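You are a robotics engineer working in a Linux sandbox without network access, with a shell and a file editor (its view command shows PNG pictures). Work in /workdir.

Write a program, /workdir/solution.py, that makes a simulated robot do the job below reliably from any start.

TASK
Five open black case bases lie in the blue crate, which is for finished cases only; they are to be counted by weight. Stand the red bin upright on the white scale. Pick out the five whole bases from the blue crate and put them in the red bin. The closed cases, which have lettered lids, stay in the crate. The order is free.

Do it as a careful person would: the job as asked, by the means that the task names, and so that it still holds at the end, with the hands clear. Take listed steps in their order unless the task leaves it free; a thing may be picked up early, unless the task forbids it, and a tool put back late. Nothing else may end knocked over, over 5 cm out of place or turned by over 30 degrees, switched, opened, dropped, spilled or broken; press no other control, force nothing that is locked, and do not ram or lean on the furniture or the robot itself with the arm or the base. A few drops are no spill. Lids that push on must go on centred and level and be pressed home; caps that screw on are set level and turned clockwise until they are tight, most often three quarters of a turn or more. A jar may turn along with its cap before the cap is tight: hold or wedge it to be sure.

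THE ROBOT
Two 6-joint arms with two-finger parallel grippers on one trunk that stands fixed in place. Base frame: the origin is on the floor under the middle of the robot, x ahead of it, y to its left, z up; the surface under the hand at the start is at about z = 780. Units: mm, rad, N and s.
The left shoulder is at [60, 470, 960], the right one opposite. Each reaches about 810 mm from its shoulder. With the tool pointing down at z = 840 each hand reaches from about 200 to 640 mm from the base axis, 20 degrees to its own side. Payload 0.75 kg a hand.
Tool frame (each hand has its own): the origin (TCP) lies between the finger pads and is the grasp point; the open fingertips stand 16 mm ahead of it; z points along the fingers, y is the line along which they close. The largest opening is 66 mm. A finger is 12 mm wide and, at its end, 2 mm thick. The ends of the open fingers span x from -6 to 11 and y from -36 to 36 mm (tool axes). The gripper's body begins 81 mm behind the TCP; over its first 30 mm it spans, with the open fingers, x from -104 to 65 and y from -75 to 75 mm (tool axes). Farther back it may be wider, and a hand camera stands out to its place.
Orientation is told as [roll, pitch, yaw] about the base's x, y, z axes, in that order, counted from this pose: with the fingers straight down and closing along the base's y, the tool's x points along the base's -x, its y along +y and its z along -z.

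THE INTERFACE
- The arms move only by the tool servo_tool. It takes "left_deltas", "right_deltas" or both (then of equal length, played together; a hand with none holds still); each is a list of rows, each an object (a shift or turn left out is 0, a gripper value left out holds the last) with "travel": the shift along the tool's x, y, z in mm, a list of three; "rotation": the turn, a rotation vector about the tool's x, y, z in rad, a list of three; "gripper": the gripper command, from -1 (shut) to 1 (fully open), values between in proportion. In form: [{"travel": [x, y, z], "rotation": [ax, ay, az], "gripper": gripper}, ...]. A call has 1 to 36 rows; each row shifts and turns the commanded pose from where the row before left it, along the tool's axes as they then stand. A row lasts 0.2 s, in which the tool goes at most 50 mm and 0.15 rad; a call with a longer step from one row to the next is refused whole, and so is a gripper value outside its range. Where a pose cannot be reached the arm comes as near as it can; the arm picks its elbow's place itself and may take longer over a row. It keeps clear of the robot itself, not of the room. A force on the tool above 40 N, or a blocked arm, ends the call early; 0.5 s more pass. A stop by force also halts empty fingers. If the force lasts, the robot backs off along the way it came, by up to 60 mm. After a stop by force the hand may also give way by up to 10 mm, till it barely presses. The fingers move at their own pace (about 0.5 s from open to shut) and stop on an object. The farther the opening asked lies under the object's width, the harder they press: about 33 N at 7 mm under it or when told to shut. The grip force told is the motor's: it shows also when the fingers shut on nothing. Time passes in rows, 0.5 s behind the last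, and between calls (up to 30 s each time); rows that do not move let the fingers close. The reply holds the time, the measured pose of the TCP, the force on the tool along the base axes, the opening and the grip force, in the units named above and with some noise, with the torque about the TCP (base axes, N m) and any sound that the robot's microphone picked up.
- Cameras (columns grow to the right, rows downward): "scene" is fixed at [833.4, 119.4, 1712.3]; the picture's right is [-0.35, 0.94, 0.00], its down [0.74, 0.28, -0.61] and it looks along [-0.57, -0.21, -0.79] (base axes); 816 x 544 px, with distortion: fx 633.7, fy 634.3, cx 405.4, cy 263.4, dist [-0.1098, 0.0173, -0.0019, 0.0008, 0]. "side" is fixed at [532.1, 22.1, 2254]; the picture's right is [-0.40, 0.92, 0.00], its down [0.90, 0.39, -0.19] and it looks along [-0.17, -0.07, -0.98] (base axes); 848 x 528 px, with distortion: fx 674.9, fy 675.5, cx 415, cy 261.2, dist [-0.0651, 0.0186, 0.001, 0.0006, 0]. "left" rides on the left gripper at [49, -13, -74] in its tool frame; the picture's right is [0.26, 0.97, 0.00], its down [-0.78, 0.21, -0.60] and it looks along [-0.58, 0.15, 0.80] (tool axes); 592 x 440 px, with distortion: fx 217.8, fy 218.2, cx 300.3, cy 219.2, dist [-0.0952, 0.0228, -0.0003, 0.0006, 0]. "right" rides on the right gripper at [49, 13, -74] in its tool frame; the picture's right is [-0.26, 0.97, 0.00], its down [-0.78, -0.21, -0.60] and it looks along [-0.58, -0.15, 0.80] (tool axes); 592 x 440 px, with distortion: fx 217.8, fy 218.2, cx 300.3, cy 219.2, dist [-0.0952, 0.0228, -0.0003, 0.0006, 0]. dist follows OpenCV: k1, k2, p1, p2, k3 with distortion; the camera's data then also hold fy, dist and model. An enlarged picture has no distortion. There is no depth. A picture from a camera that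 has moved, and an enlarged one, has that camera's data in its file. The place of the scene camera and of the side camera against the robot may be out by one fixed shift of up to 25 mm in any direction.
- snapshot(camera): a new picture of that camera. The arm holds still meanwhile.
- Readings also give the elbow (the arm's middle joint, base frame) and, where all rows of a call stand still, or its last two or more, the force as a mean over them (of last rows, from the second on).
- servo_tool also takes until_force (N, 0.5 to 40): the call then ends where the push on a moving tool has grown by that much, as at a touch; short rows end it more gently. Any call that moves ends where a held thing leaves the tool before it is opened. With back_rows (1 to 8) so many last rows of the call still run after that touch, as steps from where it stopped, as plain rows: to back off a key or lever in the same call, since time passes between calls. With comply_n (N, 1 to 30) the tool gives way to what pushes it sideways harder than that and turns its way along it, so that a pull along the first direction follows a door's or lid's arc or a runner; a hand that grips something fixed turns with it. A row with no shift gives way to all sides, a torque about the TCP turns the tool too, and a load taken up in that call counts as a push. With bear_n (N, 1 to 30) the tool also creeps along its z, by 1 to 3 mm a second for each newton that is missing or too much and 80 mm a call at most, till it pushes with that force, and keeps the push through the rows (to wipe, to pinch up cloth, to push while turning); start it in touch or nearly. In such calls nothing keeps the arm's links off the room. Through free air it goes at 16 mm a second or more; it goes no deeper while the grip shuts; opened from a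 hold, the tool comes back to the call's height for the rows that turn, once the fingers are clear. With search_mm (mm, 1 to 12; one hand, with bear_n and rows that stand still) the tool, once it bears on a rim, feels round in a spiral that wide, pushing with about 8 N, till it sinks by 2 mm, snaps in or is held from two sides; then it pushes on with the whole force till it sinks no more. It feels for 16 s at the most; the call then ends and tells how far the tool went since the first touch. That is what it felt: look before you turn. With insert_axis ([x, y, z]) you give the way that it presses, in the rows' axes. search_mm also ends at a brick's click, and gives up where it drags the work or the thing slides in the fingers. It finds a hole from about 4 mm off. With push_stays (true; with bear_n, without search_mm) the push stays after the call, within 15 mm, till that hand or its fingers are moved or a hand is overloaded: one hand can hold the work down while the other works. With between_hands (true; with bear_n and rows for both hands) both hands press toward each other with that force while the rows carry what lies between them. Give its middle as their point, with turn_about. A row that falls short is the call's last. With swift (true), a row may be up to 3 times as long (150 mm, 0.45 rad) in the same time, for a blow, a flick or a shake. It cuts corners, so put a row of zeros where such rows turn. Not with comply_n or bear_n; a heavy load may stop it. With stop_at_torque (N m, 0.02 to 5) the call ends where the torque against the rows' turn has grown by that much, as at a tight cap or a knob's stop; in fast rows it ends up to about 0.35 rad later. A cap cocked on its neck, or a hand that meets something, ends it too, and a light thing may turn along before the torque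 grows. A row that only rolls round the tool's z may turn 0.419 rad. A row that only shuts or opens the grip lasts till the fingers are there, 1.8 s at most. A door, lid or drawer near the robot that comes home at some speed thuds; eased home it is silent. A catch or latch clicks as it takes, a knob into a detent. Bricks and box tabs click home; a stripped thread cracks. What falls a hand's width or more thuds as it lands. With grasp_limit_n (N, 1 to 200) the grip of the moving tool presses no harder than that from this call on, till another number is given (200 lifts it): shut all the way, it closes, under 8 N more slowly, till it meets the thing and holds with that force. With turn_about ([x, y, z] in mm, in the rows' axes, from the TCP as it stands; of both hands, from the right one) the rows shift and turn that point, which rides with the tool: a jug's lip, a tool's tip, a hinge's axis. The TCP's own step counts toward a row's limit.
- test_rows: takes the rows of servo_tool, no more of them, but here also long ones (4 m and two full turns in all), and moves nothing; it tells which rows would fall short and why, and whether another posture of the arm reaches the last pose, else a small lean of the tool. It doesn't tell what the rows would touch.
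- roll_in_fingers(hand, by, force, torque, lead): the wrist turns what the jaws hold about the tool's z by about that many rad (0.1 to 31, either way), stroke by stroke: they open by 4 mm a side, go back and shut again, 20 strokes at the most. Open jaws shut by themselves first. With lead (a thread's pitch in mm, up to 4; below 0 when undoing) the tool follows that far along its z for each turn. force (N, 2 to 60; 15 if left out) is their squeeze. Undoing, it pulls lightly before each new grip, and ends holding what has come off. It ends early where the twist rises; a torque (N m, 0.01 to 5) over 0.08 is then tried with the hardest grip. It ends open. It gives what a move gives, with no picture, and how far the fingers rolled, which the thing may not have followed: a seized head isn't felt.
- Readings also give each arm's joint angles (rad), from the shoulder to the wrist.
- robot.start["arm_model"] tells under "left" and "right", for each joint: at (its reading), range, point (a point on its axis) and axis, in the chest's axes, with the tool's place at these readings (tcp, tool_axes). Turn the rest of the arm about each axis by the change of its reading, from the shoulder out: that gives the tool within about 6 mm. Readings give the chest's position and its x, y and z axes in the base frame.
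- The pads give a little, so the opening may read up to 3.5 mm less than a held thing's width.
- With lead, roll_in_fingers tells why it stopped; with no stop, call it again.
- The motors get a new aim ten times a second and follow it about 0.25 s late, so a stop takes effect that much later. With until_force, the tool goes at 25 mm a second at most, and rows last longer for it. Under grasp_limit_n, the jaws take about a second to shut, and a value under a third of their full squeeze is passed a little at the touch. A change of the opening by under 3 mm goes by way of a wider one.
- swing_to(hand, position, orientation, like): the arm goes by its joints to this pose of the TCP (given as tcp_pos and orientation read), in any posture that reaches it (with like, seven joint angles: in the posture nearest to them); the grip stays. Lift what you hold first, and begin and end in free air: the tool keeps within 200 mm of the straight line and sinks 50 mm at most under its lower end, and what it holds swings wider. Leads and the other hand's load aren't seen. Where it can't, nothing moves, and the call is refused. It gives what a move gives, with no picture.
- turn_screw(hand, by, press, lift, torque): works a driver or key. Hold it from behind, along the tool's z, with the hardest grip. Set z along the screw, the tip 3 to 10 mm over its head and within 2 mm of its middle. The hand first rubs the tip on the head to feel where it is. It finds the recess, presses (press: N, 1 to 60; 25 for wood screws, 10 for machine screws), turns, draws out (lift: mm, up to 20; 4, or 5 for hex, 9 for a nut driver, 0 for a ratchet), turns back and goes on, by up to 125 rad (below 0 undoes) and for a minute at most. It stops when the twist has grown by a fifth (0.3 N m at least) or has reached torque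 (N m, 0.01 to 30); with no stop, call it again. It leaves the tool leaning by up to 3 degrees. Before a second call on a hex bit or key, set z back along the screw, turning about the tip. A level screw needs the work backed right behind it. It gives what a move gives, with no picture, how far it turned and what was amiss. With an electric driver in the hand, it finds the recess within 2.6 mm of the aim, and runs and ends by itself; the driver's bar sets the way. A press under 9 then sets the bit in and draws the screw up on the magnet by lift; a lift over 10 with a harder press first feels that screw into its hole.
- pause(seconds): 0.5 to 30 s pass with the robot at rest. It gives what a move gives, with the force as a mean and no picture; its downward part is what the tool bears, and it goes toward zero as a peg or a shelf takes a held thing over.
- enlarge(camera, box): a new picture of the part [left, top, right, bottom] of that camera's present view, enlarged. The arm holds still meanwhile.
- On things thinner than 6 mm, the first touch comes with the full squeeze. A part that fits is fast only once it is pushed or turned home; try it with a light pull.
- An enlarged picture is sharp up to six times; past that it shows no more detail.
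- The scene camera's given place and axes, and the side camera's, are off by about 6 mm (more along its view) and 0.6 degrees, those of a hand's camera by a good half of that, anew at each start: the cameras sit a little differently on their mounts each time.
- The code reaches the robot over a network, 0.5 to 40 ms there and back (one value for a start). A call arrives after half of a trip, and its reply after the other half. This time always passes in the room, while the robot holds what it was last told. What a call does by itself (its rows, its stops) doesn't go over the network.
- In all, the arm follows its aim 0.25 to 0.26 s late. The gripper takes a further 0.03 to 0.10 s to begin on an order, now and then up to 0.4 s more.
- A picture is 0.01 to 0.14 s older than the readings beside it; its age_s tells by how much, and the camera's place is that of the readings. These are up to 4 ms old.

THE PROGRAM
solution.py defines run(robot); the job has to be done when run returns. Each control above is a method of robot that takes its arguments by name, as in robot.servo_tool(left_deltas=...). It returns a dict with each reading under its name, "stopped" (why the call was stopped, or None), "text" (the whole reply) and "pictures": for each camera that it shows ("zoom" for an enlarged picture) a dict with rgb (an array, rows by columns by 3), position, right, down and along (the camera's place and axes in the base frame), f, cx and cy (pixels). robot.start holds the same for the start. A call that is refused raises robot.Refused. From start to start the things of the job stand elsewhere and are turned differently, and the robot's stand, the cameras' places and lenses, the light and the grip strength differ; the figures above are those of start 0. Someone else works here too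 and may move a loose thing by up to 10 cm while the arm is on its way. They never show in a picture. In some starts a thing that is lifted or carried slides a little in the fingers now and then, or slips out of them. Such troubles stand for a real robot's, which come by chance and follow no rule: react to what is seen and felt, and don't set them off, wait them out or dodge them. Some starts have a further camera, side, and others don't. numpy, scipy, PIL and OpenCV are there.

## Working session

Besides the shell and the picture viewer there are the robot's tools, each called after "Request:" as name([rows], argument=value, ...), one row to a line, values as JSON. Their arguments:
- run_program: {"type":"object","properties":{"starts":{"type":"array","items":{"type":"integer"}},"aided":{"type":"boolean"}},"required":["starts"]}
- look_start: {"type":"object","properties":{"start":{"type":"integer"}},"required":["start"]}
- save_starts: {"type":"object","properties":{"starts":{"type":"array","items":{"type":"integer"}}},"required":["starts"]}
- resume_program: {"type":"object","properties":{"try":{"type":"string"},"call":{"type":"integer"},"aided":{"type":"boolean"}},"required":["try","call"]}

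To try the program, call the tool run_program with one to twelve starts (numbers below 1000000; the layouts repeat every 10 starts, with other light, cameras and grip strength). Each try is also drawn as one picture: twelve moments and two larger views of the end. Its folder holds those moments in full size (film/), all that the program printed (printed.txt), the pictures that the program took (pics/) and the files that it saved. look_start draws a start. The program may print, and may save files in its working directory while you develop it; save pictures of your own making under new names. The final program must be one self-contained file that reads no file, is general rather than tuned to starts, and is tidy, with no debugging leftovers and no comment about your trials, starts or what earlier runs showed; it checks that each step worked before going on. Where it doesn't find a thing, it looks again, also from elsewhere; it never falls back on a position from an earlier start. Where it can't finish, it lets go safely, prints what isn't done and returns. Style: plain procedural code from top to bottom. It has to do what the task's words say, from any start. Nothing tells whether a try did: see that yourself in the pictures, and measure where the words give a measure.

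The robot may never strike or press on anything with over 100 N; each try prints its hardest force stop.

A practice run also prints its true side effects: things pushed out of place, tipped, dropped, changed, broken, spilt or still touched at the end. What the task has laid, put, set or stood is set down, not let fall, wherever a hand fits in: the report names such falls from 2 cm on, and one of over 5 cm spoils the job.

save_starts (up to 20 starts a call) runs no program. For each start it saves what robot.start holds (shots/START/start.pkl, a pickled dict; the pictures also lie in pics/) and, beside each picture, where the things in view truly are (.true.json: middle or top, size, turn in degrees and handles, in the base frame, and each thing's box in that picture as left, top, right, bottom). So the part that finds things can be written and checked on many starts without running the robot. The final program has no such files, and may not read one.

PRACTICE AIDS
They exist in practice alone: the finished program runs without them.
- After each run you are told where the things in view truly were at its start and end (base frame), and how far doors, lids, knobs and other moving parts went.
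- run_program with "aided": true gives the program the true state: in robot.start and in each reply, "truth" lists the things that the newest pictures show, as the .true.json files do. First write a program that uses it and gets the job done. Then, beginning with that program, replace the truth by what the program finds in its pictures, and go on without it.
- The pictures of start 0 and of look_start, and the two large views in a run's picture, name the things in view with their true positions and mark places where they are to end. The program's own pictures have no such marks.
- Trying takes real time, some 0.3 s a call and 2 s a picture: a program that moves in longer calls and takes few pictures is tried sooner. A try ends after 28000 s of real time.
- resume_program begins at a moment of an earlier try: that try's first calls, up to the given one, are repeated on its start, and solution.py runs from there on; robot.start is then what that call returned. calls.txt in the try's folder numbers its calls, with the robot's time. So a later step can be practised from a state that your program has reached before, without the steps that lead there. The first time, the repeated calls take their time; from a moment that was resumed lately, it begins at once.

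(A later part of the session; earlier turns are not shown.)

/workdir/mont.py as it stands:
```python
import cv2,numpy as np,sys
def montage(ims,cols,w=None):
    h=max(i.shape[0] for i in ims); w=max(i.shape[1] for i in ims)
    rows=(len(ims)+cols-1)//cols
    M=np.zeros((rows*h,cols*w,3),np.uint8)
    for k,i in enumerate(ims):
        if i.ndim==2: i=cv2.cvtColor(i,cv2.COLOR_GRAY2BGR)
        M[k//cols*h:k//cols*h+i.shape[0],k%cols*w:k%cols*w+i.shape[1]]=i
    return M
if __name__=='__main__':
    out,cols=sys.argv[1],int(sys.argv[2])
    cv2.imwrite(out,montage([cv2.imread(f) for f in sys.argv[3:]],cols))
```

```bash
cd /workdir && cat src/c_vision.py src/d_bases.py
```

```text
# ---------------------------------------------------------------- pictures

def look(camera, points=None):
    """An undistorted picture, enlarged on the points if any are given."""
    if camera in S['arms']:
        take_readings(S['robot'].pause(seconds=0.8))
    whole = {**S['robot'].start['pictures'][camera], 'camera': camera}
    size = np.array(whole['rgb'].shape[1::-1])
    low, high = np.zeros(2), size
    if points is not None:
        seen = carry(inverse(camera_pose(whole)), points)
        rays = np.c_[np.clip(seen[:, :2] / np.maximum(seen[:, 2:], 1.0), -1.5, 1.5), np.ones(len(seen))]
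        lens = np.array([[whole['f'], 0, whole['cx']], [0, whole['f'], whole['cy']], [0, 0, 1]])
        pixels = cv2.projectPoints(rays, np.zeros(3), np.zeros(3), lens, np.array(whole.get('dist', [0] * 5), float))[0][:, 0]
        low = np.clip(pixels.min(0), 0, size - 80)
        high = np.clip(pixels.max(0), low + 80, size)
    reply = S['robot'].enlarge(camera=camera, box=[int(v) for v in (*low, *high)])
    return {**reply['pictures']['zoom'], 'camera': camera}


def around(thing, margin):
    """The corners of a box round the thing."""
    points = np.concatenate([part['points'] for part in SHAPES[thing]])
    return carry(pose(thing), corners(*zip(points.min(0) - [margin, margin, 0], points.max(0) + [margin, margin, 0])))


def colour(picture, name):
    """For each pixel, how well it matches the colour of the crate, the bin or the scale, from 0 to 1."""
    rgb = cv2.GaussianBlur(picture['rgb'].astype(np.float32), (0, 0), 0.7)
    r, g, b = rgb.transpose(2, 0, 1)
    if name == 'crate':
        return np.clip((b - 0.6 * r - 0.4 * g - 4) / 42, 0, 1)
    if name == 'bin':
        return np.clip(((r - np.maximum(g, b)) / (r + 25) - 0.15) / 0.25, 0, 1)
    return np.clip((rgb.min(2) / np.percentile(rgb.min(2), 99) - 0.55) / 0.35, 0, 1)


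def hidden(picture, name, points):
    """Which of the points, given in a thing's frame, lie outside the picture or behind something else that is known."""
    view = view_of(picture, name)
    pixels = project(picture, view, points)
    result = (carry(view, points)[:, 2] < 30) | (pixels < 2).any(1) | (pixels > np.array(picture['rgb'].shape[1::-1]) - 3).any(1)
    others = {thing: SHAPES[thing] for thing in S['places'] if thing != name}
    if picture['camera'] in S['arms']:
        opening = S['reply'][picture['camera'] + '_grip_width']
        others[picture['camera']] = knuckle_shape(opening) + ([] if name in S['arms'] else finger_shape(opening))
    for other, parts in others.items():
        back = inverse(view_of(picture, other))
        padded = [{'planes': part['planes'] - [0, 0, 0, 2]} for part in parts]
        result |= first_hit(padded, back[:3, 3], carry(back @ view, points)) < 0.96
    return result


def outline(picture, name):
    """Points on the outline of a thing or of a hand's fingers, and the outward direction at each."""
    eye = inverse(view_of(picture, name))[:3, 3]
    parts = finger_shape(S['reply'][name + '_grip_width']) if name in S['arms'] else SHAPES[name]
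    found = []
    for part in parts:
        facing = part['planes'] @ [*eye, 1] > 0
        rim = part['edges'][facing[part['edges'][:, 2]] != facing[part['edges'][:, 3]]]
        points, ways = along_edges(part, rim, 0.7 if name in S['arms'] else 4.0)
        out = np.cross(ways, points - eye)
        out *= (np.sign(((points - part['points'].mean(0)) * out).sum(1)) / np.linalg.norm(out, axis=1))[:, None]
        keep = np.isinf(first_hit(parts, eye, points + 0.5 * out)) & ((points[:, 2] > -8) | (name not in S['arms']))
        found.append(np.c_[points, ways, out][keep])
    return np.split(np.concatenate(found), 3, axis=1)


def rim_points():
    """Points along the middle of a base's rim, and the rim's direction at each."""
    ends = np.c_[np.array([[1, 1], [-1, 1], [-1, -1], [1, -1]]) * RIM, np.full(4, BASE_HEIGHT)]
    return along_edges({'points': ends}, np.array([[0, 1], [1, 2], [2, 3], [3, 0]]), 2.0)


def rim_line(picture, name):
    """Points on the upper edges of the wall faces that a picture shows of a base, and the direction away from the face."""
    points, ways = rim_points()
    sight = points - inverse(view_of(picture, name))[:3, 3]
    across = np.cross(ways, [0, 0, 1])
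    slant = (across * sight).sum(1) / np.linalg.norm(sight, axis=1)
    away = across * np.sign(slant)[:, None]
    keep = abs(slant) > 0.05
    return (points - 0.7 * away)[keep], ways[keep], away[keep]


def brightness(picture):
    return np.log(cv2.GaussianBlur(picture['rgb'].mean(2, dtype=np.float32), (0, 0), 0.7) + 10)


def find_marks(picture, name, reach):
    """Look across each edge of the thing, up to reach mm to both sides, for where the picture shows that edge."""
    points, ways, out = (rim_line if name == 'base' else outline)(picture, name)
    keep = ~hidden(picture, name, points)
    points, ways, out = points[keep], ways[keep], out[keep]
    view = view_of(picture, name)
    pixels = project(picture, view, points)
    normals = (project(picture, view, points + 0.1 * ways) - pixels) @ [[0, 1], [-1, 0]]
    normals *= (np.sign(((project(picture, view, points + 0.1 * out) - pixels) * normals).sum(1))
                / (np.linalg.norm(normals, axis=1) + 1e-9))[:, None]
    per_mm = picture['f'] / carry(view, points)[:, 2]
    radius = np.clip(reach * per_mm, 3, 60)[:, None]
    steps = np.arange(64, -64.1, -0.5)
    steps = steps[abs(steps) <= radius.max(initial=3) + 4]
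    samples = (pixels[:, None] + steps[:, None] * normals[:, None]).T[::-1]
    if name == 'base' or name in S['arms']:
        profile = map_coordinates(brightness(picture), samples, order=1, mode='nearest').T
        strength = (profile[:, 3:-9] - profile[:, 9:-3]) * 1.5
    else:
        profile = map_coordinates(colour(picture, name), samples, order=1, mode='nearest').T
        profile = np.maximum.accumulate(profile * (abs(steps) <= radius + 4), axis=1)
        strength = (profile[:, 12:] - profile[:, :-12]) * 0.5 + (profile[:, 8:-4] - profile[:, 4:-8]) * 0.5
    steps = steps[6:-6]
    strength = np.clip(strength, 0, 1.5) * (abs(steps) <= radius)
    best = (strength * (1 - 0.3 * abs(steps) / radius)).argmax(1)
    peak = strength[np.arange(len(best)), best]
    weights = np.clip(strength - 0.5 * peak[:, None], 0, None) * (abs(steps - steps[best, None]) < 3)
    offsets = (weights * steps).sum(1) / (weights.sum(1) + 1e-9)
    good = peak > 0.35
    noise = np.hypot(1.5, per_mm * {'left': 0.2, 'right': 0.2, 'base': 1.0}.get(name, 4.0))
    return {'points': points[good], 'pixels': (pixels + offsets[:, None] * normals)[good], 'normals': normals[good],
            'noise': noise[good], 'close': (good & (abs(offsets) < np.maximum(1.5, 1.5 * per_mm))).sum(), 'count': len(points),
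            'radius': np.median(radius) if len(radius) else 3}


def observe(picture, reaches, need=0.5):
    """Fit things to a picture, each searched for up to so many mm from where it is supposed to be.

    A thing counts only if enough of its edges are found. The names of those that count are returned."""
    prior = {'errors': S['errors'].copy(), 'covariance': S['covariance'].copy()}
    for shrink in (1, 0.7, 0.4, 0.2, 0.1, 0.05):
        marks = {name: find_marks(picture, name, max(reach * shrink, min(reach, 2))) for name, reach in reaches.items()}
        if sum(len(mark['points']) for mark in marks.values()) > 10:
            fit_marks(picture, marks, prior, min(mark['radius'] for mark in marks.values()) / 3)
    marks = {name: find_marks(picture, name, 2) for name in reaches}
    seen = {name: reaches[name] for name, mark in marks.items() if mark['close'] > max(20, need * mark['count'])}
    if len(seen) == len(reaches):
        return list(seen)
    S.update(prior)
    return observe(picture, seen, need) if seen else []


def from_above(picture, image, z, low, high, cell):
    """The image as it lies on the level plane at height z, between two corners; rows run along y, columns along x."""
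    lens = np.array([[picture['f'], 0, picture['cx']], [0, picture['f'], picture['cy']], [0, 0, 1]])
    plane = np.array([[cell, 0, low[0]], [0, cell, low[1]], [0, 0, z], [0, 0, 1]])
    size = tuple(int(v) for v in (np.array(high) - low) / cell)
    return cv2.warpPerspective(np.float32(image), lens @ inverse(camera_pose(picture))[:3] @ plane, size,
                               flags=cv2.INTER_LINEAR | cv2.WARP_INVERSE_MAP)


def covered(picture, names):
    """The pixels that these known things, and the fingers in a hand's picture, may cover."""
    mask = np.zeros(picture['rgb'].shape[:2], np.uint8)
    shapes = {name: SHAPES[name] for name in names if name in S['places']}
    if picture['camera'] in S['arms']:
        opening = S['reply'][picture['camera'] + '_grip_width']
        shapes[picture['camera']] = finger_shape(opening) + knuckle_shape(opening)
    for name, parts in shapes.items():
        for part in parts:
            pixels = np.clip(project(picture, view_of(picture, name), part['points']), -20000, 20000)
            cv2.fillConvexPoly(mask, cv2.convexHull(np.int32(pixels)), 1)
    return mask > 0


def search(picture, thing, z, centre, half):
    """The upright pose near the centre in which the thing's shape best covers its colour, and a score of up to 1."""
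    cell, size = 4.0, 150
    match = colour(picture, thing)
    evidence = np.where(match > 0.5, 1.0, np.where(picture['rgb'].max(2) < 50, 0.0, -1.0))
    evidence[covered(picture, ['crate'] if thing != 'crate' else []) & (match <= 0.5)] = 0
    level = z + max(part['points'][:, 2].max() for part in SHAPES[thing]) * 0.6
    low = np.array(centre) - half - size * cell / 2
    evidence = from_above(picture, evidence, level, low, 2 * np.array(centre) - low, cell)
    eye = camera_pose(picture)[:3, 3]
    best = (0.0, flat(*centre, z, 0))
    for _ in range(3):
        spot = best[1][:2, 3]
        tries = []
        for yaw in np.arange(0, 2 * np.pi if thing == 'bin' else np.pi, np.pi / 24):
            template = np.zeros((size, size), np.float32)
            for part in SHAPES[thing]:
                rays = carry(flat(*spot, z, yaw), part['points']) - eye
                shadow = (eye + rays * (level - eye[2]) / rays[:, 2:])[:, :2]
                cv2.fillConvexPoly(template, cv2.convexHull(np.int32((shadow - spot) / cell + size / 2 + 0.5)), 1)
            wider = cv2.dilate(template, np.ones((11, 11)))
            scores = cv2.matchTemplate(evidence, 2 * template - wider, cv2.TM_CCORR)
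            _, score, _, where = cv2.minMaxLoc(scores)
            tries.append((score / wider.sum(), flat(*(low + (np.array(where) + size / 2) * cell), z, yaw)))
        best = max(tries, key=lambda one: one[0])
    return best[1], best[0]


def lettered(picture):
    """Whether the middle of the supposed base shows the fine pattern of a lid's letters instead of a smooth floor."""
    grid = corners(np.arange(-30, 30.1, 0.75), np.arange(-21, 21.1, 0.75), (2,))
    pixels = project(picture, view_of(picture, 'base'), grid)
    patch = map_coordinates(brightness(picture), pixels.T[::-1], order=1, mode='nearest').reshape(81, -1)
    return np.percentile(abs(cv2.Sobel(cv2.GaussianBlur(patch, (0, 0), 1.5), -1, 1, 1))[4:-4, 4:-4], 65) > 0.018


def fit_base(picture, T, reach, tilt, holder=None):
    """Fit a base that lies near T. Tells its pose, how well its rim shows and whether it is a lettered lid; or None."""
    saved = {'errors': S['errors'].copy(), 'covariance': S['covariance'].copy(), 'places': dict(S['places'])}
    suppose('base', T, reach, 0.1, reach, tilt, holder)
    found = None
    if observe(picture, {'base': reach}, 0.75):
        marks = find_marks(picture, 'base', 2)
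        found = {'pose': pose('base'), 'lid': lettered(picture),
                 'score': (marks['close'] - 2 * (marks['count'] - marks['close'])) / len(rim_points()[0])}
    S.update(saved)
    return found


def rim_guesses(picture, levels, centre, half, count):
    """The level poses near the centre whose rims lie best on edges that turn brighter away from the camera."""
    cell, size = 1.5, 104
    low = np.array(centre) - half - size * cell / 2
    eye = camera_pose(picture)[:2, 3]
    points, ways = rim_points()
    guesses = []
    for z in levels:
        plan, blue, seen = [from_above(picture, image, z + BASE_HEIGHT, low, 2 * np.array(centre) - low, cell / 2)
                            for image in (brightness(picture), colour(picture, 'crate'), ~covered(picture, []))]
        slopes = np.dstack([cv2.Sobel(plan, -1, 1, 0), cv2.Sobel(plan, -1, 0, 1)]) * (cv2.erode(seen, np.ones((5, 5))) > 0.99)[..., None]
        sight = np.float32(low + np.indices(plan.shape)[::-1].transpose(1, 2, 0) * cell / 2 - eye)
        scores, yaws = [], np.arange(-np.pi / 2, np.pi / 2, np.pi / 60)
        for yaw in yaws:
            T = flat(0, 0, 0, yaw)
            cells = np.int32(carry(T, points)[:, 1::-1] / cell + size / 2 + 0.5)
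            inside = cv2.fillConvexPoly(np.zeros((size, size), np.float32), cv2.convexHull(cells[:, ::-1].copy()), 1)
            score = -2 * cv2.matchTemplate(np.float32(blue[::2, ::2] > 0.7), inside / inside.sum(), cv2.TM_CCORR)
            for axis in (0, 1):
                across = np.float32(T[:2, axis])
                step = (slopes @ across) * np.sign(sight @ across) - abs(slopes @ np.float32(T[:2, 1 - axis]))
                template = np.zeros((size, size), np.float32)
                template[tuple(cells[ways[:, axis] == 0].T)] = 1 / len(points)
                evidence = cv2.GaussianBlur(cv2.dilate(np.clip(step - 0.2, 0, 1), np.ones((3, 3))), (0, 0), 1.2)
                score += cv2.matchTemplate(evidence[::2, ::2].copy(), template, cv2.TM_CCORR)
            scores.append(score)
        best = np.max(scores, axis=0)
        for row, column in np.argwhere((best == cv2.dilate(best, np.ones((11, 11)))) & (best > 0.2)):
            yaw = yaws[np.argmax([score[row, column] for score in scores])]
            guesses.append((best[row, column], flat(*(low + (np.array([column, row]) + size / 2) * cell), z, yaw)))
    guesses.sort(key=lambda guess: -guess[0])
    return [T for _, T in guesses[:count]]
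```

```bash
cd /workdir && cat src/e_moves.py src/f_plan.py
```

```text
# ---------------------------------------------------------------- moving

def tool_pose(position, yaw, lean=(0, 0)):
    """The fingers point down, turned by yaw, with the hand's top leaning toward +x and +y by the two angles."""
    T = frame(position, (-lean[1], lean[0], 0)) @ flat(0, 0, 0, yaw)
    T[:3, :3] = T[:3, :3] @ DOWN
    return T


def shifted(T, shift):
    return frame(shift) @ T


def stretch(hand, T):
    """The way from the shoulder to the wrist when the tool is at T."""
    return T[..., :3, 3] - 200 * T[..., :3, 2] - S['arms'][hand]['points'][1]


def tool_values(hand, T):
    """Position, yaw and lean of a tool pose, with the yaw counted within the range of the wrist's roll; and that roll."""
    lean = -T[:2, 2] / np.sinc(np.arccos(np.clip(-T[2, 2], -1, 1)) / np.pi)
    heading = np.arctan2(*stretch(hand, T)[1::-1])
    roll = wrap(-turn_of(inverse(tool_pose(T[:3, 3], 0, lean)) @ T)[2] - heading)
    return np.r_[T[:3, 3], heading + roll, lean], roll


def within_reach(hand, T, ahead=0.0):
    """The pose, leaning toward the shoulder as far as the arm needs to reach it, about a point so far ahead of the TCP."""
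    pivot = carry(T, (0, 0, ahead))
    for _ in range(60):
        way = stretch(hand, T)
        if np.linalg.norm(way) < REACH - 5:
            break
        axis = np.cross(way, T[:3, 2])
        T = frame(pivot, -0.01 * axis / np.linalg.norm(axis)) @ shifted(T, -pivot)
    return T


def posture_for(hand, T, arm):
    """The readings at which the tool is truly at T, from those of a posture nearby."""
    for _ in range(4):
        true = turn_joints(arm, joint_errors(hand, arm, S['errors']))
        miss = np.r_[T[:3, 3] - true['tool'][:3, 3], 200 * turn_of(T @ inverse(true['tool']))]
        slopes = np.c_[np.cross(true['axes'], true['tool'][:3, 3] - true['points']), 200 * true['axes']]
        step = np.linalg.solve(slopes @ slopes.T + 50 * np.eye(6), slopes @ miss)
        step[2] = max(step[2], 0.28 - arm['angles'][2])
        arm = turn_joints(arm, step)
    return arm


def servo(hand, rows, **limits):
    for first in range(0, len(rows), 36):
        take_readings(S['robot'].servo_tool(**{hand + '_deltas': rows[first:first + 36]}, **limits))
        if S['reply']['stopped']:
            raise Trouble(f"the {hand} arm stopped: {S['reply']['stopped']}")


def move(hand, T, step=30.0, pivot=(0, 0, 0), **limits):
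    """Move the tool to T by so many mm a row; the pivot, a point in the tool frame, goes straight."""
    ends = np.array([tool_values(hand, end)[0] for end in (pose(hand), T)])
    ends[:, :3] = carry(pose(hand), pivot), carry(T, pivot)
    change = ends[1] - ends[0]
    count = int((np.linalg.norm(change[:3]) + (250 + np.linalg.norm(pivot)) * np.linalg.norm(change[3:])) / step) + 1
    arm, rows = S['arms'][hand], []
    for values in np.linspace(*ends, count + 1)[1:]:
        following = posture_for(hand, tool_pose(values[:3], values[3], values[4:]) @ frame(np.negative(pivot)), arm)
        delta = inverse(arm['tool']) @ following['tool']
        rows.append({'travel': delta[:3, 3].tolist(), 'rotation': turn_of(delta).tolist()})
        arm = following
    servo(hand, rows, **limits)


def off_by(hand, T):
    """How far the tool is from T, with a turn counted 80 mm out."""
    delta = inverse(T) @ pose(hand)
    return np.hypot(np.linalg.norm(delta[:3, 3]), 80 * np.linalg.norm(turn_of(delta)))


def settle(hand, T, step=12.0, tolerance=1.8, **options):
    """Move to T, then take up what the soft joints leave over."""
    for _ in range(4):
        move(hand, T, step, **options)
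        if off_by(hand, T) < tolerance:
            return
    if off_by(hand, T) > 8:
        raise Trouble(f'the {hand} hand does not get to its place')


def set_opening(hand, opening):
    servo(hand, [{'gripper': opening / 33 - 1}] * 4)


def rise(hand, z):
    """Go straight up to the height z if the tool is lower."""
    if pose(hand)[2, 3] < z - 5:
        move(hand, within_reach(hand, shifted(pose(hand), (0, 0, z - pose(hand)[2, 3]))), 20)


def aim(hand, target, distance, yaw, lean=(0, 0)):
    """Point the fingers at the target from so far away, going there above all things."""
    T = within_reach(hand, tool_pose(target, yaw, lean) @ frame((0, 0, -distance)), distance)
    rise(hand, SAFE)
    if T[2, 3] < SAFE:
        move(hand, within_reach(hand, shifted(T, (0, 0, SAFE - T[2, 3]))))
    move(hand, T)


def park(hand):
    """Take the hand out of the way and out of the cameras' sight of the work."""
    aim(hand, (230, np.copysign(290, S['arms'][hand]['points'][1, 1]), TABLE + 320), 0, 0)


# ---------------------------------------------------------------- choosing grasps and ways into the bin

def edge_cloud(parts):
    return np.concatenate([np.r_[part['points'], along_edges(part, part['edges'], 8.0)[0]] for part in parts])


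FINGER = np.r_[corners((-2.2, 7.8), (0, 2), (16,)), corners((-30, 36), (7, 42), (-81,))] + [0, PINCH_OPENING / 2, 0]
FINGER_CLOUD = edge_cloud([solid(FINGER), solid(FINGER * [1, -1, 1])])
BODY_CLOUD = edge_cloud([
    solid(corners((-28, 28), (-75, 75), (-81, -115))),
    solid(corners((-104,), (-21, 21), (-96, -135)), corners((-63,), (-21, 21), (-113, -135))),
    solid(corners((-63, -28), (-21, 21), (-113, -135))),
    solid(corners((28, 65), (-27, 3), (-70, -105))),
    solid(corners((-32, 32), (-32, 32), (-115, -200)))])
BASE_CLOUD = edge_cloud(SHAPES['base'])
BASE_ENDS = [solid(corners((sign * 37, sign * 60), (-36, 36), (0, BASE_HEIGHT))) for sign in (1, -1)]
BIN_WALLS = ([solid(corners((sign * 66, sign * 100), (-117, 117), (0,)), corners((sign * 72, sign * 100), (-117, 117), (BIN_TOP,)))
              for sign in (1, -1)]
             + [solid(corners((sign * 61, sign * 100), (-120, -110), (0, BIN_TOP))) for sign in (1, -1)]
             + [solid(corners((-75, 75), (-135, -108), (0,)), corners((-75, 75), (-135, -113), (70,))),
                solid(corners((-75, 75), (108, 140), (0, BIN_TOP)))])
CRATE_WALLS = ([solid(corners((sign * 138, sign * 152), (-201, 201), (0, CRATE_TOP))) for sign in (1, -1)]
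               + [solid(corners((-152, 152), (sign * 188, sign * 201), (0, CRATE_TOP))) for sign in (1, -1)])


def crowding(T, cloud, obstacles, wanted):
    """A cost that grows as the cloud, placed at T, comes nearer to the obstacles than is wanted."""
    least = min(gaps(parts, carry(inverse(place) @ T, cloud)).min() for place, parts in obstacles)
    return 10 * max(0.0, 1 - least / wanted) ** 2


def straining(T):
    """A cost that grows as the left arm nears the end of its reach or of its wrist's roll."""
    return (max(0.0, np.linalg.norm(stretch('left', T)) - REACH + 5) / 5) ** 2 + 200 * max(0.0, abs(tool_values('left', T)[1]) - 2.85)


def pinch(side, offset, lean):
    """A tool pose in a base's frame. The fingers straddle the base's -y wall, offset along it and leaning in its plane.

    With side 1 the base extends along the tool's +y, with side -1 along its -y."""
    T = tool_pose((0, -RIM[1], 0), 0 if side > 0 else np.pi, (-side * lean, 0))
    return shifted(T, (side * offset, 0, PINCH_HEIGHT) - (carry(T, (2.8, 0, 16)) - T[:3, 3]))


def pose_over(goal, grasp, height):
    """The best tool pose that holds the base so high over its goal, and its cost; the base is tilted only as far as needed."""
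    obstacles = [(pose('bin'), BIN_WALLS), (pose('crate'), CRATE_WALLS)]
    hand_cloud = np.r_[FINGER_CLOUD, BODY_CLOUD]

    def poses(values):
        base = frame(goal[:3, 3], np.r_[values[:2] / 100, 0]) @ shifted(goal, -goal[:3, 3])
        lowest = carry(base, SHAPES['base'][0]['points'])[:, 2].min()
        base = shifted(base, (*values[2:], goal[2, 3] + height - lowest))
        return base, base @ grasp

    def cost(values):
        base, tool = poses(values)
        freedom = 1 + height / 15
        return (crowding(tool, hand_cloud, obstacles, 10) + crowding(base, BASE_CLOUD, obstacles, min(4 + height / 25, 10)) + straining(tool)
                + (values ** 2 @ [1 / 30, 1 / 60, 1 / 3, 1 / 3]) / freedom ** 2)

    best = minimize(cost, np.zeros(4), method='Nelder-Mead',
                    options={'initial_simplex': np.r_[np.zeros((1, 4)), np.diag([-8, -8, 3, -3])], 'xatol': 0.5, 'fatol': 0.02, 'maxfev': 160})
    return poses(best.x)[1], best.fun


def turned_for(goal, grasp):
    """The goal or the goal turned half round, whichever keeps the hand's long side away from the crate."""
    options = [goal, goal @ flat(0, 0, 0, np.pi)]
    return max(options, key=lambda option: (option @ grasp)[:2, 0] @ (pose('crate') - goal)[:2, 3])


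def choose_grasp(bases, lids, goal):
    """The base to take next, turned so that its -y wall is the one to pinch, and the grasp."""
    options = []
    for side, offset, lean in itertools.product((1, -1), (-24, -12, 0, 12, 20, 27), (0, 0.14, 0.26, 0.38)):
        grasp = pinch(side, offset, lean)
        own = crowding(grasp, FINGER_CLOUD, [(np.eye(4), BASE_ENDS)], 5) + (offset / 40) ** 2 + lean
        picks = []
        for base, turn in itertools.product(bases, (0, np.pi)):
            others = [(other, SHAPES['base']) for other in bases + lids if other is not base]
            obstacles = [(pose('crate'), CRATE_WALLS)] + others + [(shifted(T, (0, 0, -20)), parts) for T, parts in others]
            T = base @ flat(0, 0, 0, turn)
            buried = any(other[2, 3] > T[2, 3] + 12 and gaps(parts, carry(inverse(other) @ shifted(T, (0, 0, 24)), BASE_CLOUD)).min() < -4
                         for other, parts in others)
            picks.append((crowding(T @ grasp, BODY_CLOUD, obstacles, 12) + crowding(T @ grasp, FINGER_CLOUD, obstacles, 8)
                          + straining(T @ grasp) + 20 * buried, T, base))
        cost, T, base = min(picks, key=lambda pick: pick[0])
        options.append((own + cost, T, base, grasp))
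    best = (np.inf,)
    for cost, T, base, grasp in sorted(options, key=lambda option: option[0]):
        for height in (0, 40, 90):
            if cost < best[0]:
                cost += pose_over(turned_for(goal, grasp), grasp, height)[1] * (1 if height == 0 else 0.5)
        if cost < best[0]:
            best = (cost, T, base, grasp)
    return best
```

```bash
cd /workdir && cat src/g_task.py dbg.py off.py
```

```text
# ---------------------------------------------------------------- finding things

def fixed_cameras():
    return [camera for camera in ('scene', 'side') if camera in S['robot'].start['pictures']]


def loosen(thing, shift, holder=None):
    """Allow that the thing has shifted by about so much since it was last seen."""
    T = pose(thing)
    suppose(thing, T if holder else flat(*T[:3, 3], yaw_of(T)), shift, shift / 80, shift if holder else 2, 0.08 if holder else 0.01, holder)


def confirm(thing, reach):
    """Whether a fixed camera shows the thing within so many mm of where it is supposed to be."""
    return any([observe(look(camera, around(thing, 50)), {thing: reach}, 0.4) for camera in fixed_cameras()])


def find_in(picture, thing, centre, half):
    """Search one picture for a thing that stands upright on the table, or for the bin on the scale."""
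    S['places'].pop(thing, None)
    T, score = search(picture, thing, TABLE, centre, np.array(half))
    if thing == 'bin' and (abs(carry(inverse(pose('scale')), T[:3, 3])[:2]) < (85, 110)).all():
        T, score = search(picture, thing, TABLE + SCALE_TOP, T[:2, 3], np.array([40, 40]))
    suppose(thing, T, 30, 0.1)
    if score > 0.1 and observe(picture, {thing: 15}, 0.4):
        return True
    del S['places'][thing]
    return False


def find(thing):
    """Find a thing anywhere on the table: with the fixed cameras, else with a hand's camera from above."""
    for camera in fixed_cameras():
        if find_in(look(camera), thing, (400, 0), (220, 620)):
            return
    for hand, y in (('right', -350), ('right', -100), ('left', 200)):
        aim(hand, (380, y, TABLE), 380, 0)
        found = find_in(look(hand), thing, (400, y), (220, 250))
        park(hand)
        if found:
            return
    raise Trouble(f'the {thing} is not found')


def sight(hand, reach, things=('crate', 'scale', 'bin')):
    """Correct the estimate by a picture of the hand's camera."""
    return observe(look(hand), {thing: reach for thing in things if thing in S['places']})


def sight_fingers(hand):
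    """Learn from the open fingertips how the hand's camera sits on the hand."""
    return observe(look(hand, carry(pose(hand), corners((-22, 22), (-48, 48), (8,)))), {hand: 8}, 0.8)


def survey_scale():
    """Look at the scale with the right hand's camera, and tell its ends apart by the dark tare button."""
    aim('right', pose('scale')[:3, 3] - (20, 60, 0), 320, np.pi / 2)
    sight('right', 45)
    sight_fingers('right')
    aim('right', pose('scale')[:3, 3] - (0, 60, 0), 300, 0)
    picture = look('right')
    if 'scale' not in observe(picture, {'crate': 25, 'scale': 25, 'bin': 25}):
        find('scale')
    sight_fingers('right')
    spot = TARE + corners(range(-9, 10, 3), range(-9, 10, 3), (0,))
    shades = []
    for points in (spot, spot * [-1, -1, 1]):
        pixels = project(picture, view_of(picture, 'scale'), points[~hidden(picture, 'scale', points)])
        shades.append(map_coordinates(colour(picture, 'scale'), pixels.T[::-1], order=1).sum() + len(points) - len(pixels))
    if shades[1] < shades[0]:
        suppose('scale', pose('scale') @ flat(0, 0, 0, np.pi), 1.5, 0.005)


def overlap(T, other):
    """The share of a base's outline that lies within another's, seen from above."""
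    points = carry(inverse(other) @ T, rim_points()[0] * [0.9, 0.85, 1])
    return (abs(points[:, :2]) < RIM).all(1).mean()


def survey_crate():
    """The poses of the open bases and of the closed cases that show in the crate, from four views."""
    sightings = []
    for view, (x, lean, yaw) in enumerate(((-60, -0.15, 0), (60, 0.15, 0), (60, -0.15, np.pi), (-60, 0.15, np.pi))):
        middle = pose('crate')[:3, 3] + (0, 0, CRATE_FLOOR + BASE_HEIGHT)
        aim('left', middle + (x, 0, 0), 290, yaw, (0, lean))
        if 'crate' not in sight('left', 30):
            find('crate')
            sight('left', 45)
        picture = look('left', middle + corners((x - 85, x + 85), (-180, 180), (0,)))
        for T in rim_guesses(picture, TABLE + CRATE_FLOOR + np.array([0, 24, 42]), middle[:2], np.array([110, 160]), 16):
            found = fit_base(picture, T, 5, 0.1)
            if found and (abs(carry(inverse(pose('crate')), found['pose'][:3, 3])[:2]) < (115, 165)).all():
                sightings.append({**found, 'view': view})
    for one in sightings:
        alike = [other for other in sightings if np.linalg.norm((one['pose'] - other['pose'])[:3, 3]) < 9
                 and abs(one['pose'][:3, 0] @ other['pose'][:3, 0]) > 0.99]
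        one['total'] = one['score'] + sum(max([0] + [other['score'] for other in alike if other['view'] == view]) for view in range(4))
    kept = []
    for one in sorted(sightings, key=lambda one: -one['total']):
        if one['total'] > 1.2 and all(overlap(one['pose'], other['pose']) < 0.15 for other in kept):
            kept.append(one)
    return [one['pose'] for one in kept if not one['lid']], [one['pose'] for one in kept if one['lid']]


# ---------------------------------------------------------------- the bin

def bin_goal():
    """On the pan, beside the crate, its low front toward the robot, and as much nearer as the left arm needs."""
    pan = carry(pose('scale'), PAN)
    distance = np.linalg.norm((pan - S['arms']['left']['points'][1])[:2])
    yaw = wrap(2 * yaw_of(pose('scale'))) / 2 - np.pi / 2
    gap = -carry(inverse(pose('crate')), pan)[1] - 200 - 75
    return flat(*pan, yaw) @ frame((-np.clip(gap - 13, -6, 6), -np.clip(0.4 * (distance - 600), 0, 25), 0))


def bin_on_scale():
    T = inverse(bin_goal()) @ pose('bin')
    return abs(T[0, 3]) < 8 and abs(T[1, 3]) < 14 and abs(T[2, 3]) < 8 and abs(yaw_of(T)) < 0.06 and tilt_of(T) < 0.05


def bin_grasp():
    """The tool's pose in the bin's frame: on the side wall that ends up away from the crate, within the wrist's range."""
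    options = [tool_pose((71, 8, BIN_TOP - 16), yaw) for yaw in (np.pi / 2, -np.pi / 2)]

    def cost(grasp):
        rolls = np.array([tool_values('right', T @ grasp)[1] for T in (pose('bin'), bin_goal())])
        return abs(rolls[1] - rolls[0]) + 20 * max(0, abs(rolls).max() - 2.6)
    return min(options, key=cost)


def grip_bin():
    """Find the bin from close by and pinch its wall."""
    set_opening('right', 66)
    aim('right', pose('bin')[:3, 3], 340, tool_values('right', pose('bin') @ bin_grasp())[0][3])
    if not find_in(look('right'), 'bin', pose('bin')[:2, 3], (130, 130)):
        raise Trouble('the bin does not show under the hand')
    grasp = bin_grasp()
    aim('right', (pose('bin') @ grasp)[:3, 3], 110, tool_values('right', pose('bin') @ grasp)[0][3])
    sight('right', 10)
    settle('right', shifted(pose('bin') @ grasp, (0, 0, 48)), 20, 3)
    loosen('bin', 3)
    if not sight('right', 10, ['bin']) and not confirm('bin', 8):
        raise Trouble('the bin has been moved')
    set_opening('right', 40)
    settle('right', pose('bin') @ grasp, 8, 2.5, until_force=25)
    set_opening('right', 0)
    loosen('bin', 4, 'right')


def carry_bin(T, step):
    """Bring the held bin to T, and see that it is still in the hand."""
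    held = inverse(pose('right')) @ pose('bin')
    settle('right', T @ inverse(held), step, 4, pivot=held[:3, 3])
    take_readings(S['robot'].pause(seconds=0.5))
    loosen('bin', 3, 'right')
    if not confirm('bin', 14):
        raise Trouble('the bin is not in the hand')


def stand_bin():
    """Carry the bin onto the scale, just above the table, turning it where there is room."""
    grip_bin()
    goal = bin_goal()
    height = goal[2, 3] + 20
    start = pose('bin')
    carry_bin(flat(*start[:2, 3], height, yaw_of(start)), 10)
    if abs(wrap(yaw_of(start) - yaw_of(goal))) > 0.3:
        room = (max(345, goal[0, 3] + 30), goal[1, 3] - 210, height)
        carry_bin(flat(*room, yaw_of(start)), 18)
        carry_bin(flat(*room, yaw_of(goal)), 30)
    carry_bin(bin_goal() @ frame((25, 0, 20)), 18)
    carry_bin(bin_goal() @ frame((0, 0, 12)), 10)
    held = inverse(pose('right')) @ pose('bin')
    settle('right', bin_goal() @ frame((0, 0, 8)) @ inverse(held), 6)
    move('right', bin_goal() @ frame((0, 0, -3)) @ inverse(held), 4)


def let_go_of_bin():
    """Set the bin down if it is still held, open the fingers and go up."""
    if S['places'].get('bin', (None,))[0]:
        loosen('bin', 8)
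    set_opening('right', 30)
    rise('right', SAFE)


def place_bin():
    for _ in range(5):
        try:
            if 'bin' in S['places']:
                loosen('bin', 4)
            if 'bin' not in S['places'] or not confirm('bin', 12):
                find('bin')
            if bin_on_scale():
                park('right')
                return
            stand_bin()
        except Trouble as trouble:
            print('again:', trouble)
        let_go_of_bin()
        park('right')
    raise Trouble('the bin does not stand on the scale')


# ---------------------------------------------------------------- the bases

def look_into_bin(level):
    """Measure the bin with the left hand's camera, and the base that should lie on top in it. Returns the next base's goal."""
    set_opening('left', 66)
    aim('left', carry(pose('bin'), (0, STACK, BIN_FLOOR + 40)), 200, yaw_of(pose('bin')), (0, 0.05))
    loosen('bin', 4)
    if 'bin' not in sight('left', 15):
        raise Trouble('the bin is not where it was')
    goal = pose('bin') @ flat(0, STACK, BIN_FLOOR + level * BASE_HEIGHT, 0)
    if level:
        top = shifted(goal, (0, 0, -BASE_HEIGHT))
        found = fit_base(look('left', carry(top, corners((-85, 85), (-65, 65), (20,)))), top, 8, 0.1)
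    return goal


def grip_base(base, grasp):
    """Find the base from close by, pinch its wall and lift it clear of its neighbours."""
    values = tool_values('left', base @ grasp)[0]
    aim('left', carry(base, (0, -15, BASE_HEIGHT)), 135, values[3], values[4:])
    sight('left', 8, ['crate'])
    found = fit_base(look('left', carry(base, corners((-85, 85), (-65, 65), (20,)))), base, 8, 0.04)
    if not found or found['lid']:
        raise Trouble('the base is not where it was')
    suppose('base', found['pose'], 1.5, 0.015, 1.5, 0.015)
    set_opening('left', PINCH_OPENING)
    move('left', within_reach('left', shifted(pose('base') @ grasp, (0, 0, 80))), 15)
    settle('left', shifted(pose('base') @ grasp, (0, 0, 28)), 10)
    if not observe(look('left'), {'base': 5}, 0.6):
        raise Trouble('the base has been moved')
    settle('left', shifted(pose('base') @ grasp, (0, 0, 22)), 6)
    settle('left', pose('base') @ grasp, 6, 2.5)
    set_opening('left', 0)
    loosen('base', 2, 'left')
    move('left', shifted(pose('left'), (0, 0, 55)), 8)


def check_hold():
    """See that the base is in the fingers, and how it hangs there. Returns the tool's pose in the base's frame."""
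    loosen('base', 2, 'left')
    if not observe(look('left'), {'base': 7}, 0.6):
        raise Trouble('the base is not in the hand')
    return inverse(pose('base')) @ pose('left')


def move_base(base, grasp, goal):
    """Take one base out of the crate and set it down at its goal in the bin."""
    grip_base(base, grasp)
    grasp = check_hold()
    inward = 0.3 * (pose('crate') - pose('base'))[:3, 3] * (1, 1, 0)
    move('left', within_reach('left', shifted(pose('left'), inward + (0, 0, TABLE + CRATE_TOP + 25 - pose('base')[2, 3]))), 15)
    goal = turned_for(goal, grasp)
    top = TABLE + CRATE_TOP + 18 - goal[2, 3]
    over_bin = pose_over(goal, grasp, top)[0]
    move('left', shifted(over_bin, (0, 170, 10)), 25)
    move('left', over_bin, 20)
    grasp = check_hold()
    way = [pose_over(goal, grasp, height)[0] for height in (top, 110, 70, 35, 12, -1) if height <= top]
    for T in way:
        settle('left', T, 8, 2.5)
    set_opening('left', PINCH_OPENING)
    del S['places']['base']
    for T in way[-3::-1]:
        move('left', T, 12)


def run(robot):
    begin(robot)
    park('left')
    park('right')
    for thing in ('crate', 'scale', 'bin'):
        find(thing)
    survey_scale()
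    place_bin()
    aim('left', pose('crate')[:3, 3] - (30, 70, 0), 310, -np.pi / 2)
    sight('left', 45)
    sight_fingers('left')
    bases, lids = survey_crate()
    for level in range(5):
        goal = look_into_bin(level)
        cost, T, base, grasp = choose_grasp(bases, lids, goal)
        move_base(T, grasp, goal)
        bases = [other for other in bases if other is not base]
    look_into_bin(5)
    park('left')


# ---- practice logging
import pickle, traceback, inspect
np.set_printoptions(precision=1, suppress=True, linewidth=200)
G = {'n': 0, 'depth': 0, 'truth': []}
def v6(T): return np.r_[T[:3, 3], np.degrees(turn_of(T))]
def who(): return '<'.join(f.function for f in inspect.stack()[2:6] if not f.function.startswith(('_', 'w_', '<')))[:40]
def log(*a): print('%5.0f' % S['reply']['clock'], *a)
def wrapf(name):
    def deco(f):
        old = globals()[name]; globals()[name] = lambda *a, **k: f(old, *a, **k)
    return deco
def annotate(pic, names, extra=()):
    im = (255 * (pic['rgb'][..., ::-1] / 255.) ** 0.7).astype(np.uint8).copy()
    for n in names:
        P = (rim_line if n == 'base' else outline)(pic, n)[0]; h = hidden(pic, n, P)
        for u, hh in zip(project(pic, view_of(pic, n), P), h):
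            if abs(u).max() < 5000: cv2.circle(im, (int(round(u[0])), int(round(u[1]))), 1, (0, 128, 255) if hh else (0, 255, 0), -1)
    for T in extra:
        for u in project(pic, inverse(camera_pose(pic)) @ T, rim_points()[0]):
            if abs(u).max() < 5000: cv2.circle(im, (int(round(u[0])), int(round(u[1]))), 1, (255, 0, 255), -1)
    cv2.putText(im, str(pic['n']), (5, 20), 0, .7, (0, 255, 255), 2)
    cv2.imwrite('o%03d.jpg' % pic['n'], im)
@wrapf('look')
def w_look(old, *a, **k):
    p = old(*a, **k); G['n'] += 1; p['n'] = G['n']
    st = {k: v for k, v in S.items() if k not in ('robot', 'reply')}; st['reply'] = {k: v for k, v in S['reply'].items() if k not in ('pictures',)}
    pickle.dump((p, st, G['truth']), open('p%03d.pkl' % p['n'], 'wb')); return p
@wrapf('observe')
def w_observe(old, pic, reaches, *a, **k):
    if G['depth']: return old(pic, reaches, *a, **k)
    c = pic['camera']; rel = lambda n: view_of(pic, n) if c not in S['arms'] or n == c else inverse(pose(c)) @ pose(n)
    before = {n: rel(n) for n in reaches}; G['depth'] += 1
    r = old(pic, reaches, *a, **k); G['depth'] -= 1
    o = ''
    for n in reaches:
        m = find_marks(pic, n, 2)
        o += f" | {n}{'' if n in r else ' NO'} {m['close']}/{m['count']}"
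        if n in r: o += f" d{v6(inverse(before[n]) @ rel(n))}" if n != c else f" mount {S['errors'][S['slots'][c][-6:-3]]}"
        if n in r and n in ('bin', 'base'): o += f" at{v6(pose(n))}"
    log('pic', pic['n'], c, who(), o); annotate(pic, reaches); return r
@wrapf('fit_base')
def w_fit(old, pic, T, *a, **k):
    G['depth'] += 1; r = old(pic, T, *a, **k); G['depth'] -= 1
    if 'survey' not in who(): log('pic', pic['n'], 'fit_base', who(), r and (v6(inverse(T) @ r['pose']), v6(r['pose']), round(r['score'], 2), r['lid'])); annotate(pic, [], [r['pose'] if r else T])
    elif r: pic.setdefault('found', []).append(r['pose']); annotate(pic, [], pic['found'])
    return r
@wrapf('move')
def w_move(old, hand, T, *a, **k):
    d0 = np.linalg.norm((pose(hand) - T)[:3, 3])
    try: old(hand, T, *a, **k)
    finally:
        e = v6(pose(hand) @ inverse(T)); e[:3] = (pose(hand) - T)[:3, 3]
        log('mv', hand[0], who(), T[:3, 3].round(), 'd%.0f' % d0, 'err', e, 'F', np.round(S['reply'][hand + '_contact_force']), 'q3 %.2f' % S['arms'][hand]['angles'][2])
@wrapf('set_opening')
def w_open(old, hand, w):
    old(hand, w); log('open', hand, w, S['reply'][hand + '_grip_width'], S['reply'][hand + '_grasp_force'])
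@wrapf('take_readings')
def w_read(old, r):
    old(r)
    if 'heard' in r.get('text', '') or 'sound' in r.get('text', ''): log('SOUND', [l for l in r['text'].split('\n') if 'sound' in l or 'heard' in l])
@wrapf('survey_crate')
def w_survey(old, *a):
    r = old(*a)
    for k, L in zip(('base', 'lid'), r):
        for T in L: log('survey', k, v6(inverse(pose('crate')) @ T))
    return r
@wrapf('choose_grasp')
def w_choose(old, *a):
    r = old(*a); log('CHOOSE %.1f' % r[0], v6(inverse(pose('crate')) @ r[1]), 'grasp', carry(r[3], (2.8, 0, 16)), np.degrees(tool_values('left', r[3])[0][3:])); return r
@wrapf('run')
def w_run(old, robot):
    try: old(robot)
    except Exception: print(traceback.format_exc())
# offline helpers: replay run-009 pictures
import pickle,json,types,numpy as np,cv2
import sol
from sol import *
from mont import montage
np.set_printoptions(precision=2,suppress=True,linewidth=170)
def start(s):
    st=pickle.load(open(f'shots/{s}/start.pkl','rb')); begin(types.SimpleNamespace(start=st)); return st
def undist(c,cam):
    c=dict(c,camera=cam)
    if 'dist' in c:
        K=np.array([[c['f'],0,c['cx']],[0,c['fy'],c['cy']],[0,0,1]]); K2=K.copy(); K2[1,1]=c['f']
        c['rgb']=cv2.undistort(c['rgb'],K,np.array(c['dist']),None,K2)
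    return c
def load(s,n,run='009'):
    D=pickle.load(open(f'runs/{run}_start{s}/{n}.pkl','rb')); take_readings(D)
    return undist(D['pic'],'left' if 'L' in n else 'right')
def truth(s):
    th={}
    for c in ['scene','side','left','right']:
        for o in json.load(open(f'shots/{s}/pics/000_{c}.true.json'))['things']: th[o['name'],tuple(o.get('centre',o.get('top')))]=o
    out={'bases':[]}
    for o in th.values():
        if o['name']=='finished case crate': out['crate']=flat(*o['centre'][:2],780,np.radians(o['yaw']+90))
        if o['name']=='scale': out['scale']=flat(*o['centre'][:2],780,np.radians(o['yaw']))
        if o['name']=='parts bin':
            d=np.array(o['handles'][0])-o['centre']; out['bin']=flat(*o['centre'][:2],780,np.arctan2(d[1],d[0])+np.pi/2)
        if o['name']=='case base': out['bases'].append(flat(*o['centre'][:2],o['centre'][2]-11,np.radians(o['yaw'])))
    return out
def v6(T): return np.r_[T[:3,3],np.degrees(turn_of(T))]
def draw(pic,names,g=0.7):
    im=(255*(pic['rgb'][...,::-1]/255.)**g).astype(np.uint8).copy()
    m=covered(pic,[]); im[m]=im[m]*0.8+np.array([40,0,0])
    for n in names:
        P=(rim_line if n=='base' else outline)(pic,n)[0]; h=hidden(pic,n,P)
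        for u,hh in zip(project(pic,view_of(pic,n),P),h):
            if abs(u).max()<5000: cv2.circle(im,(int(round(u[0])),int(round(u[1]))),0 if n in('left','right') else 1,(0,128,255) if hh else (0,255,0),-1)
    return im
```

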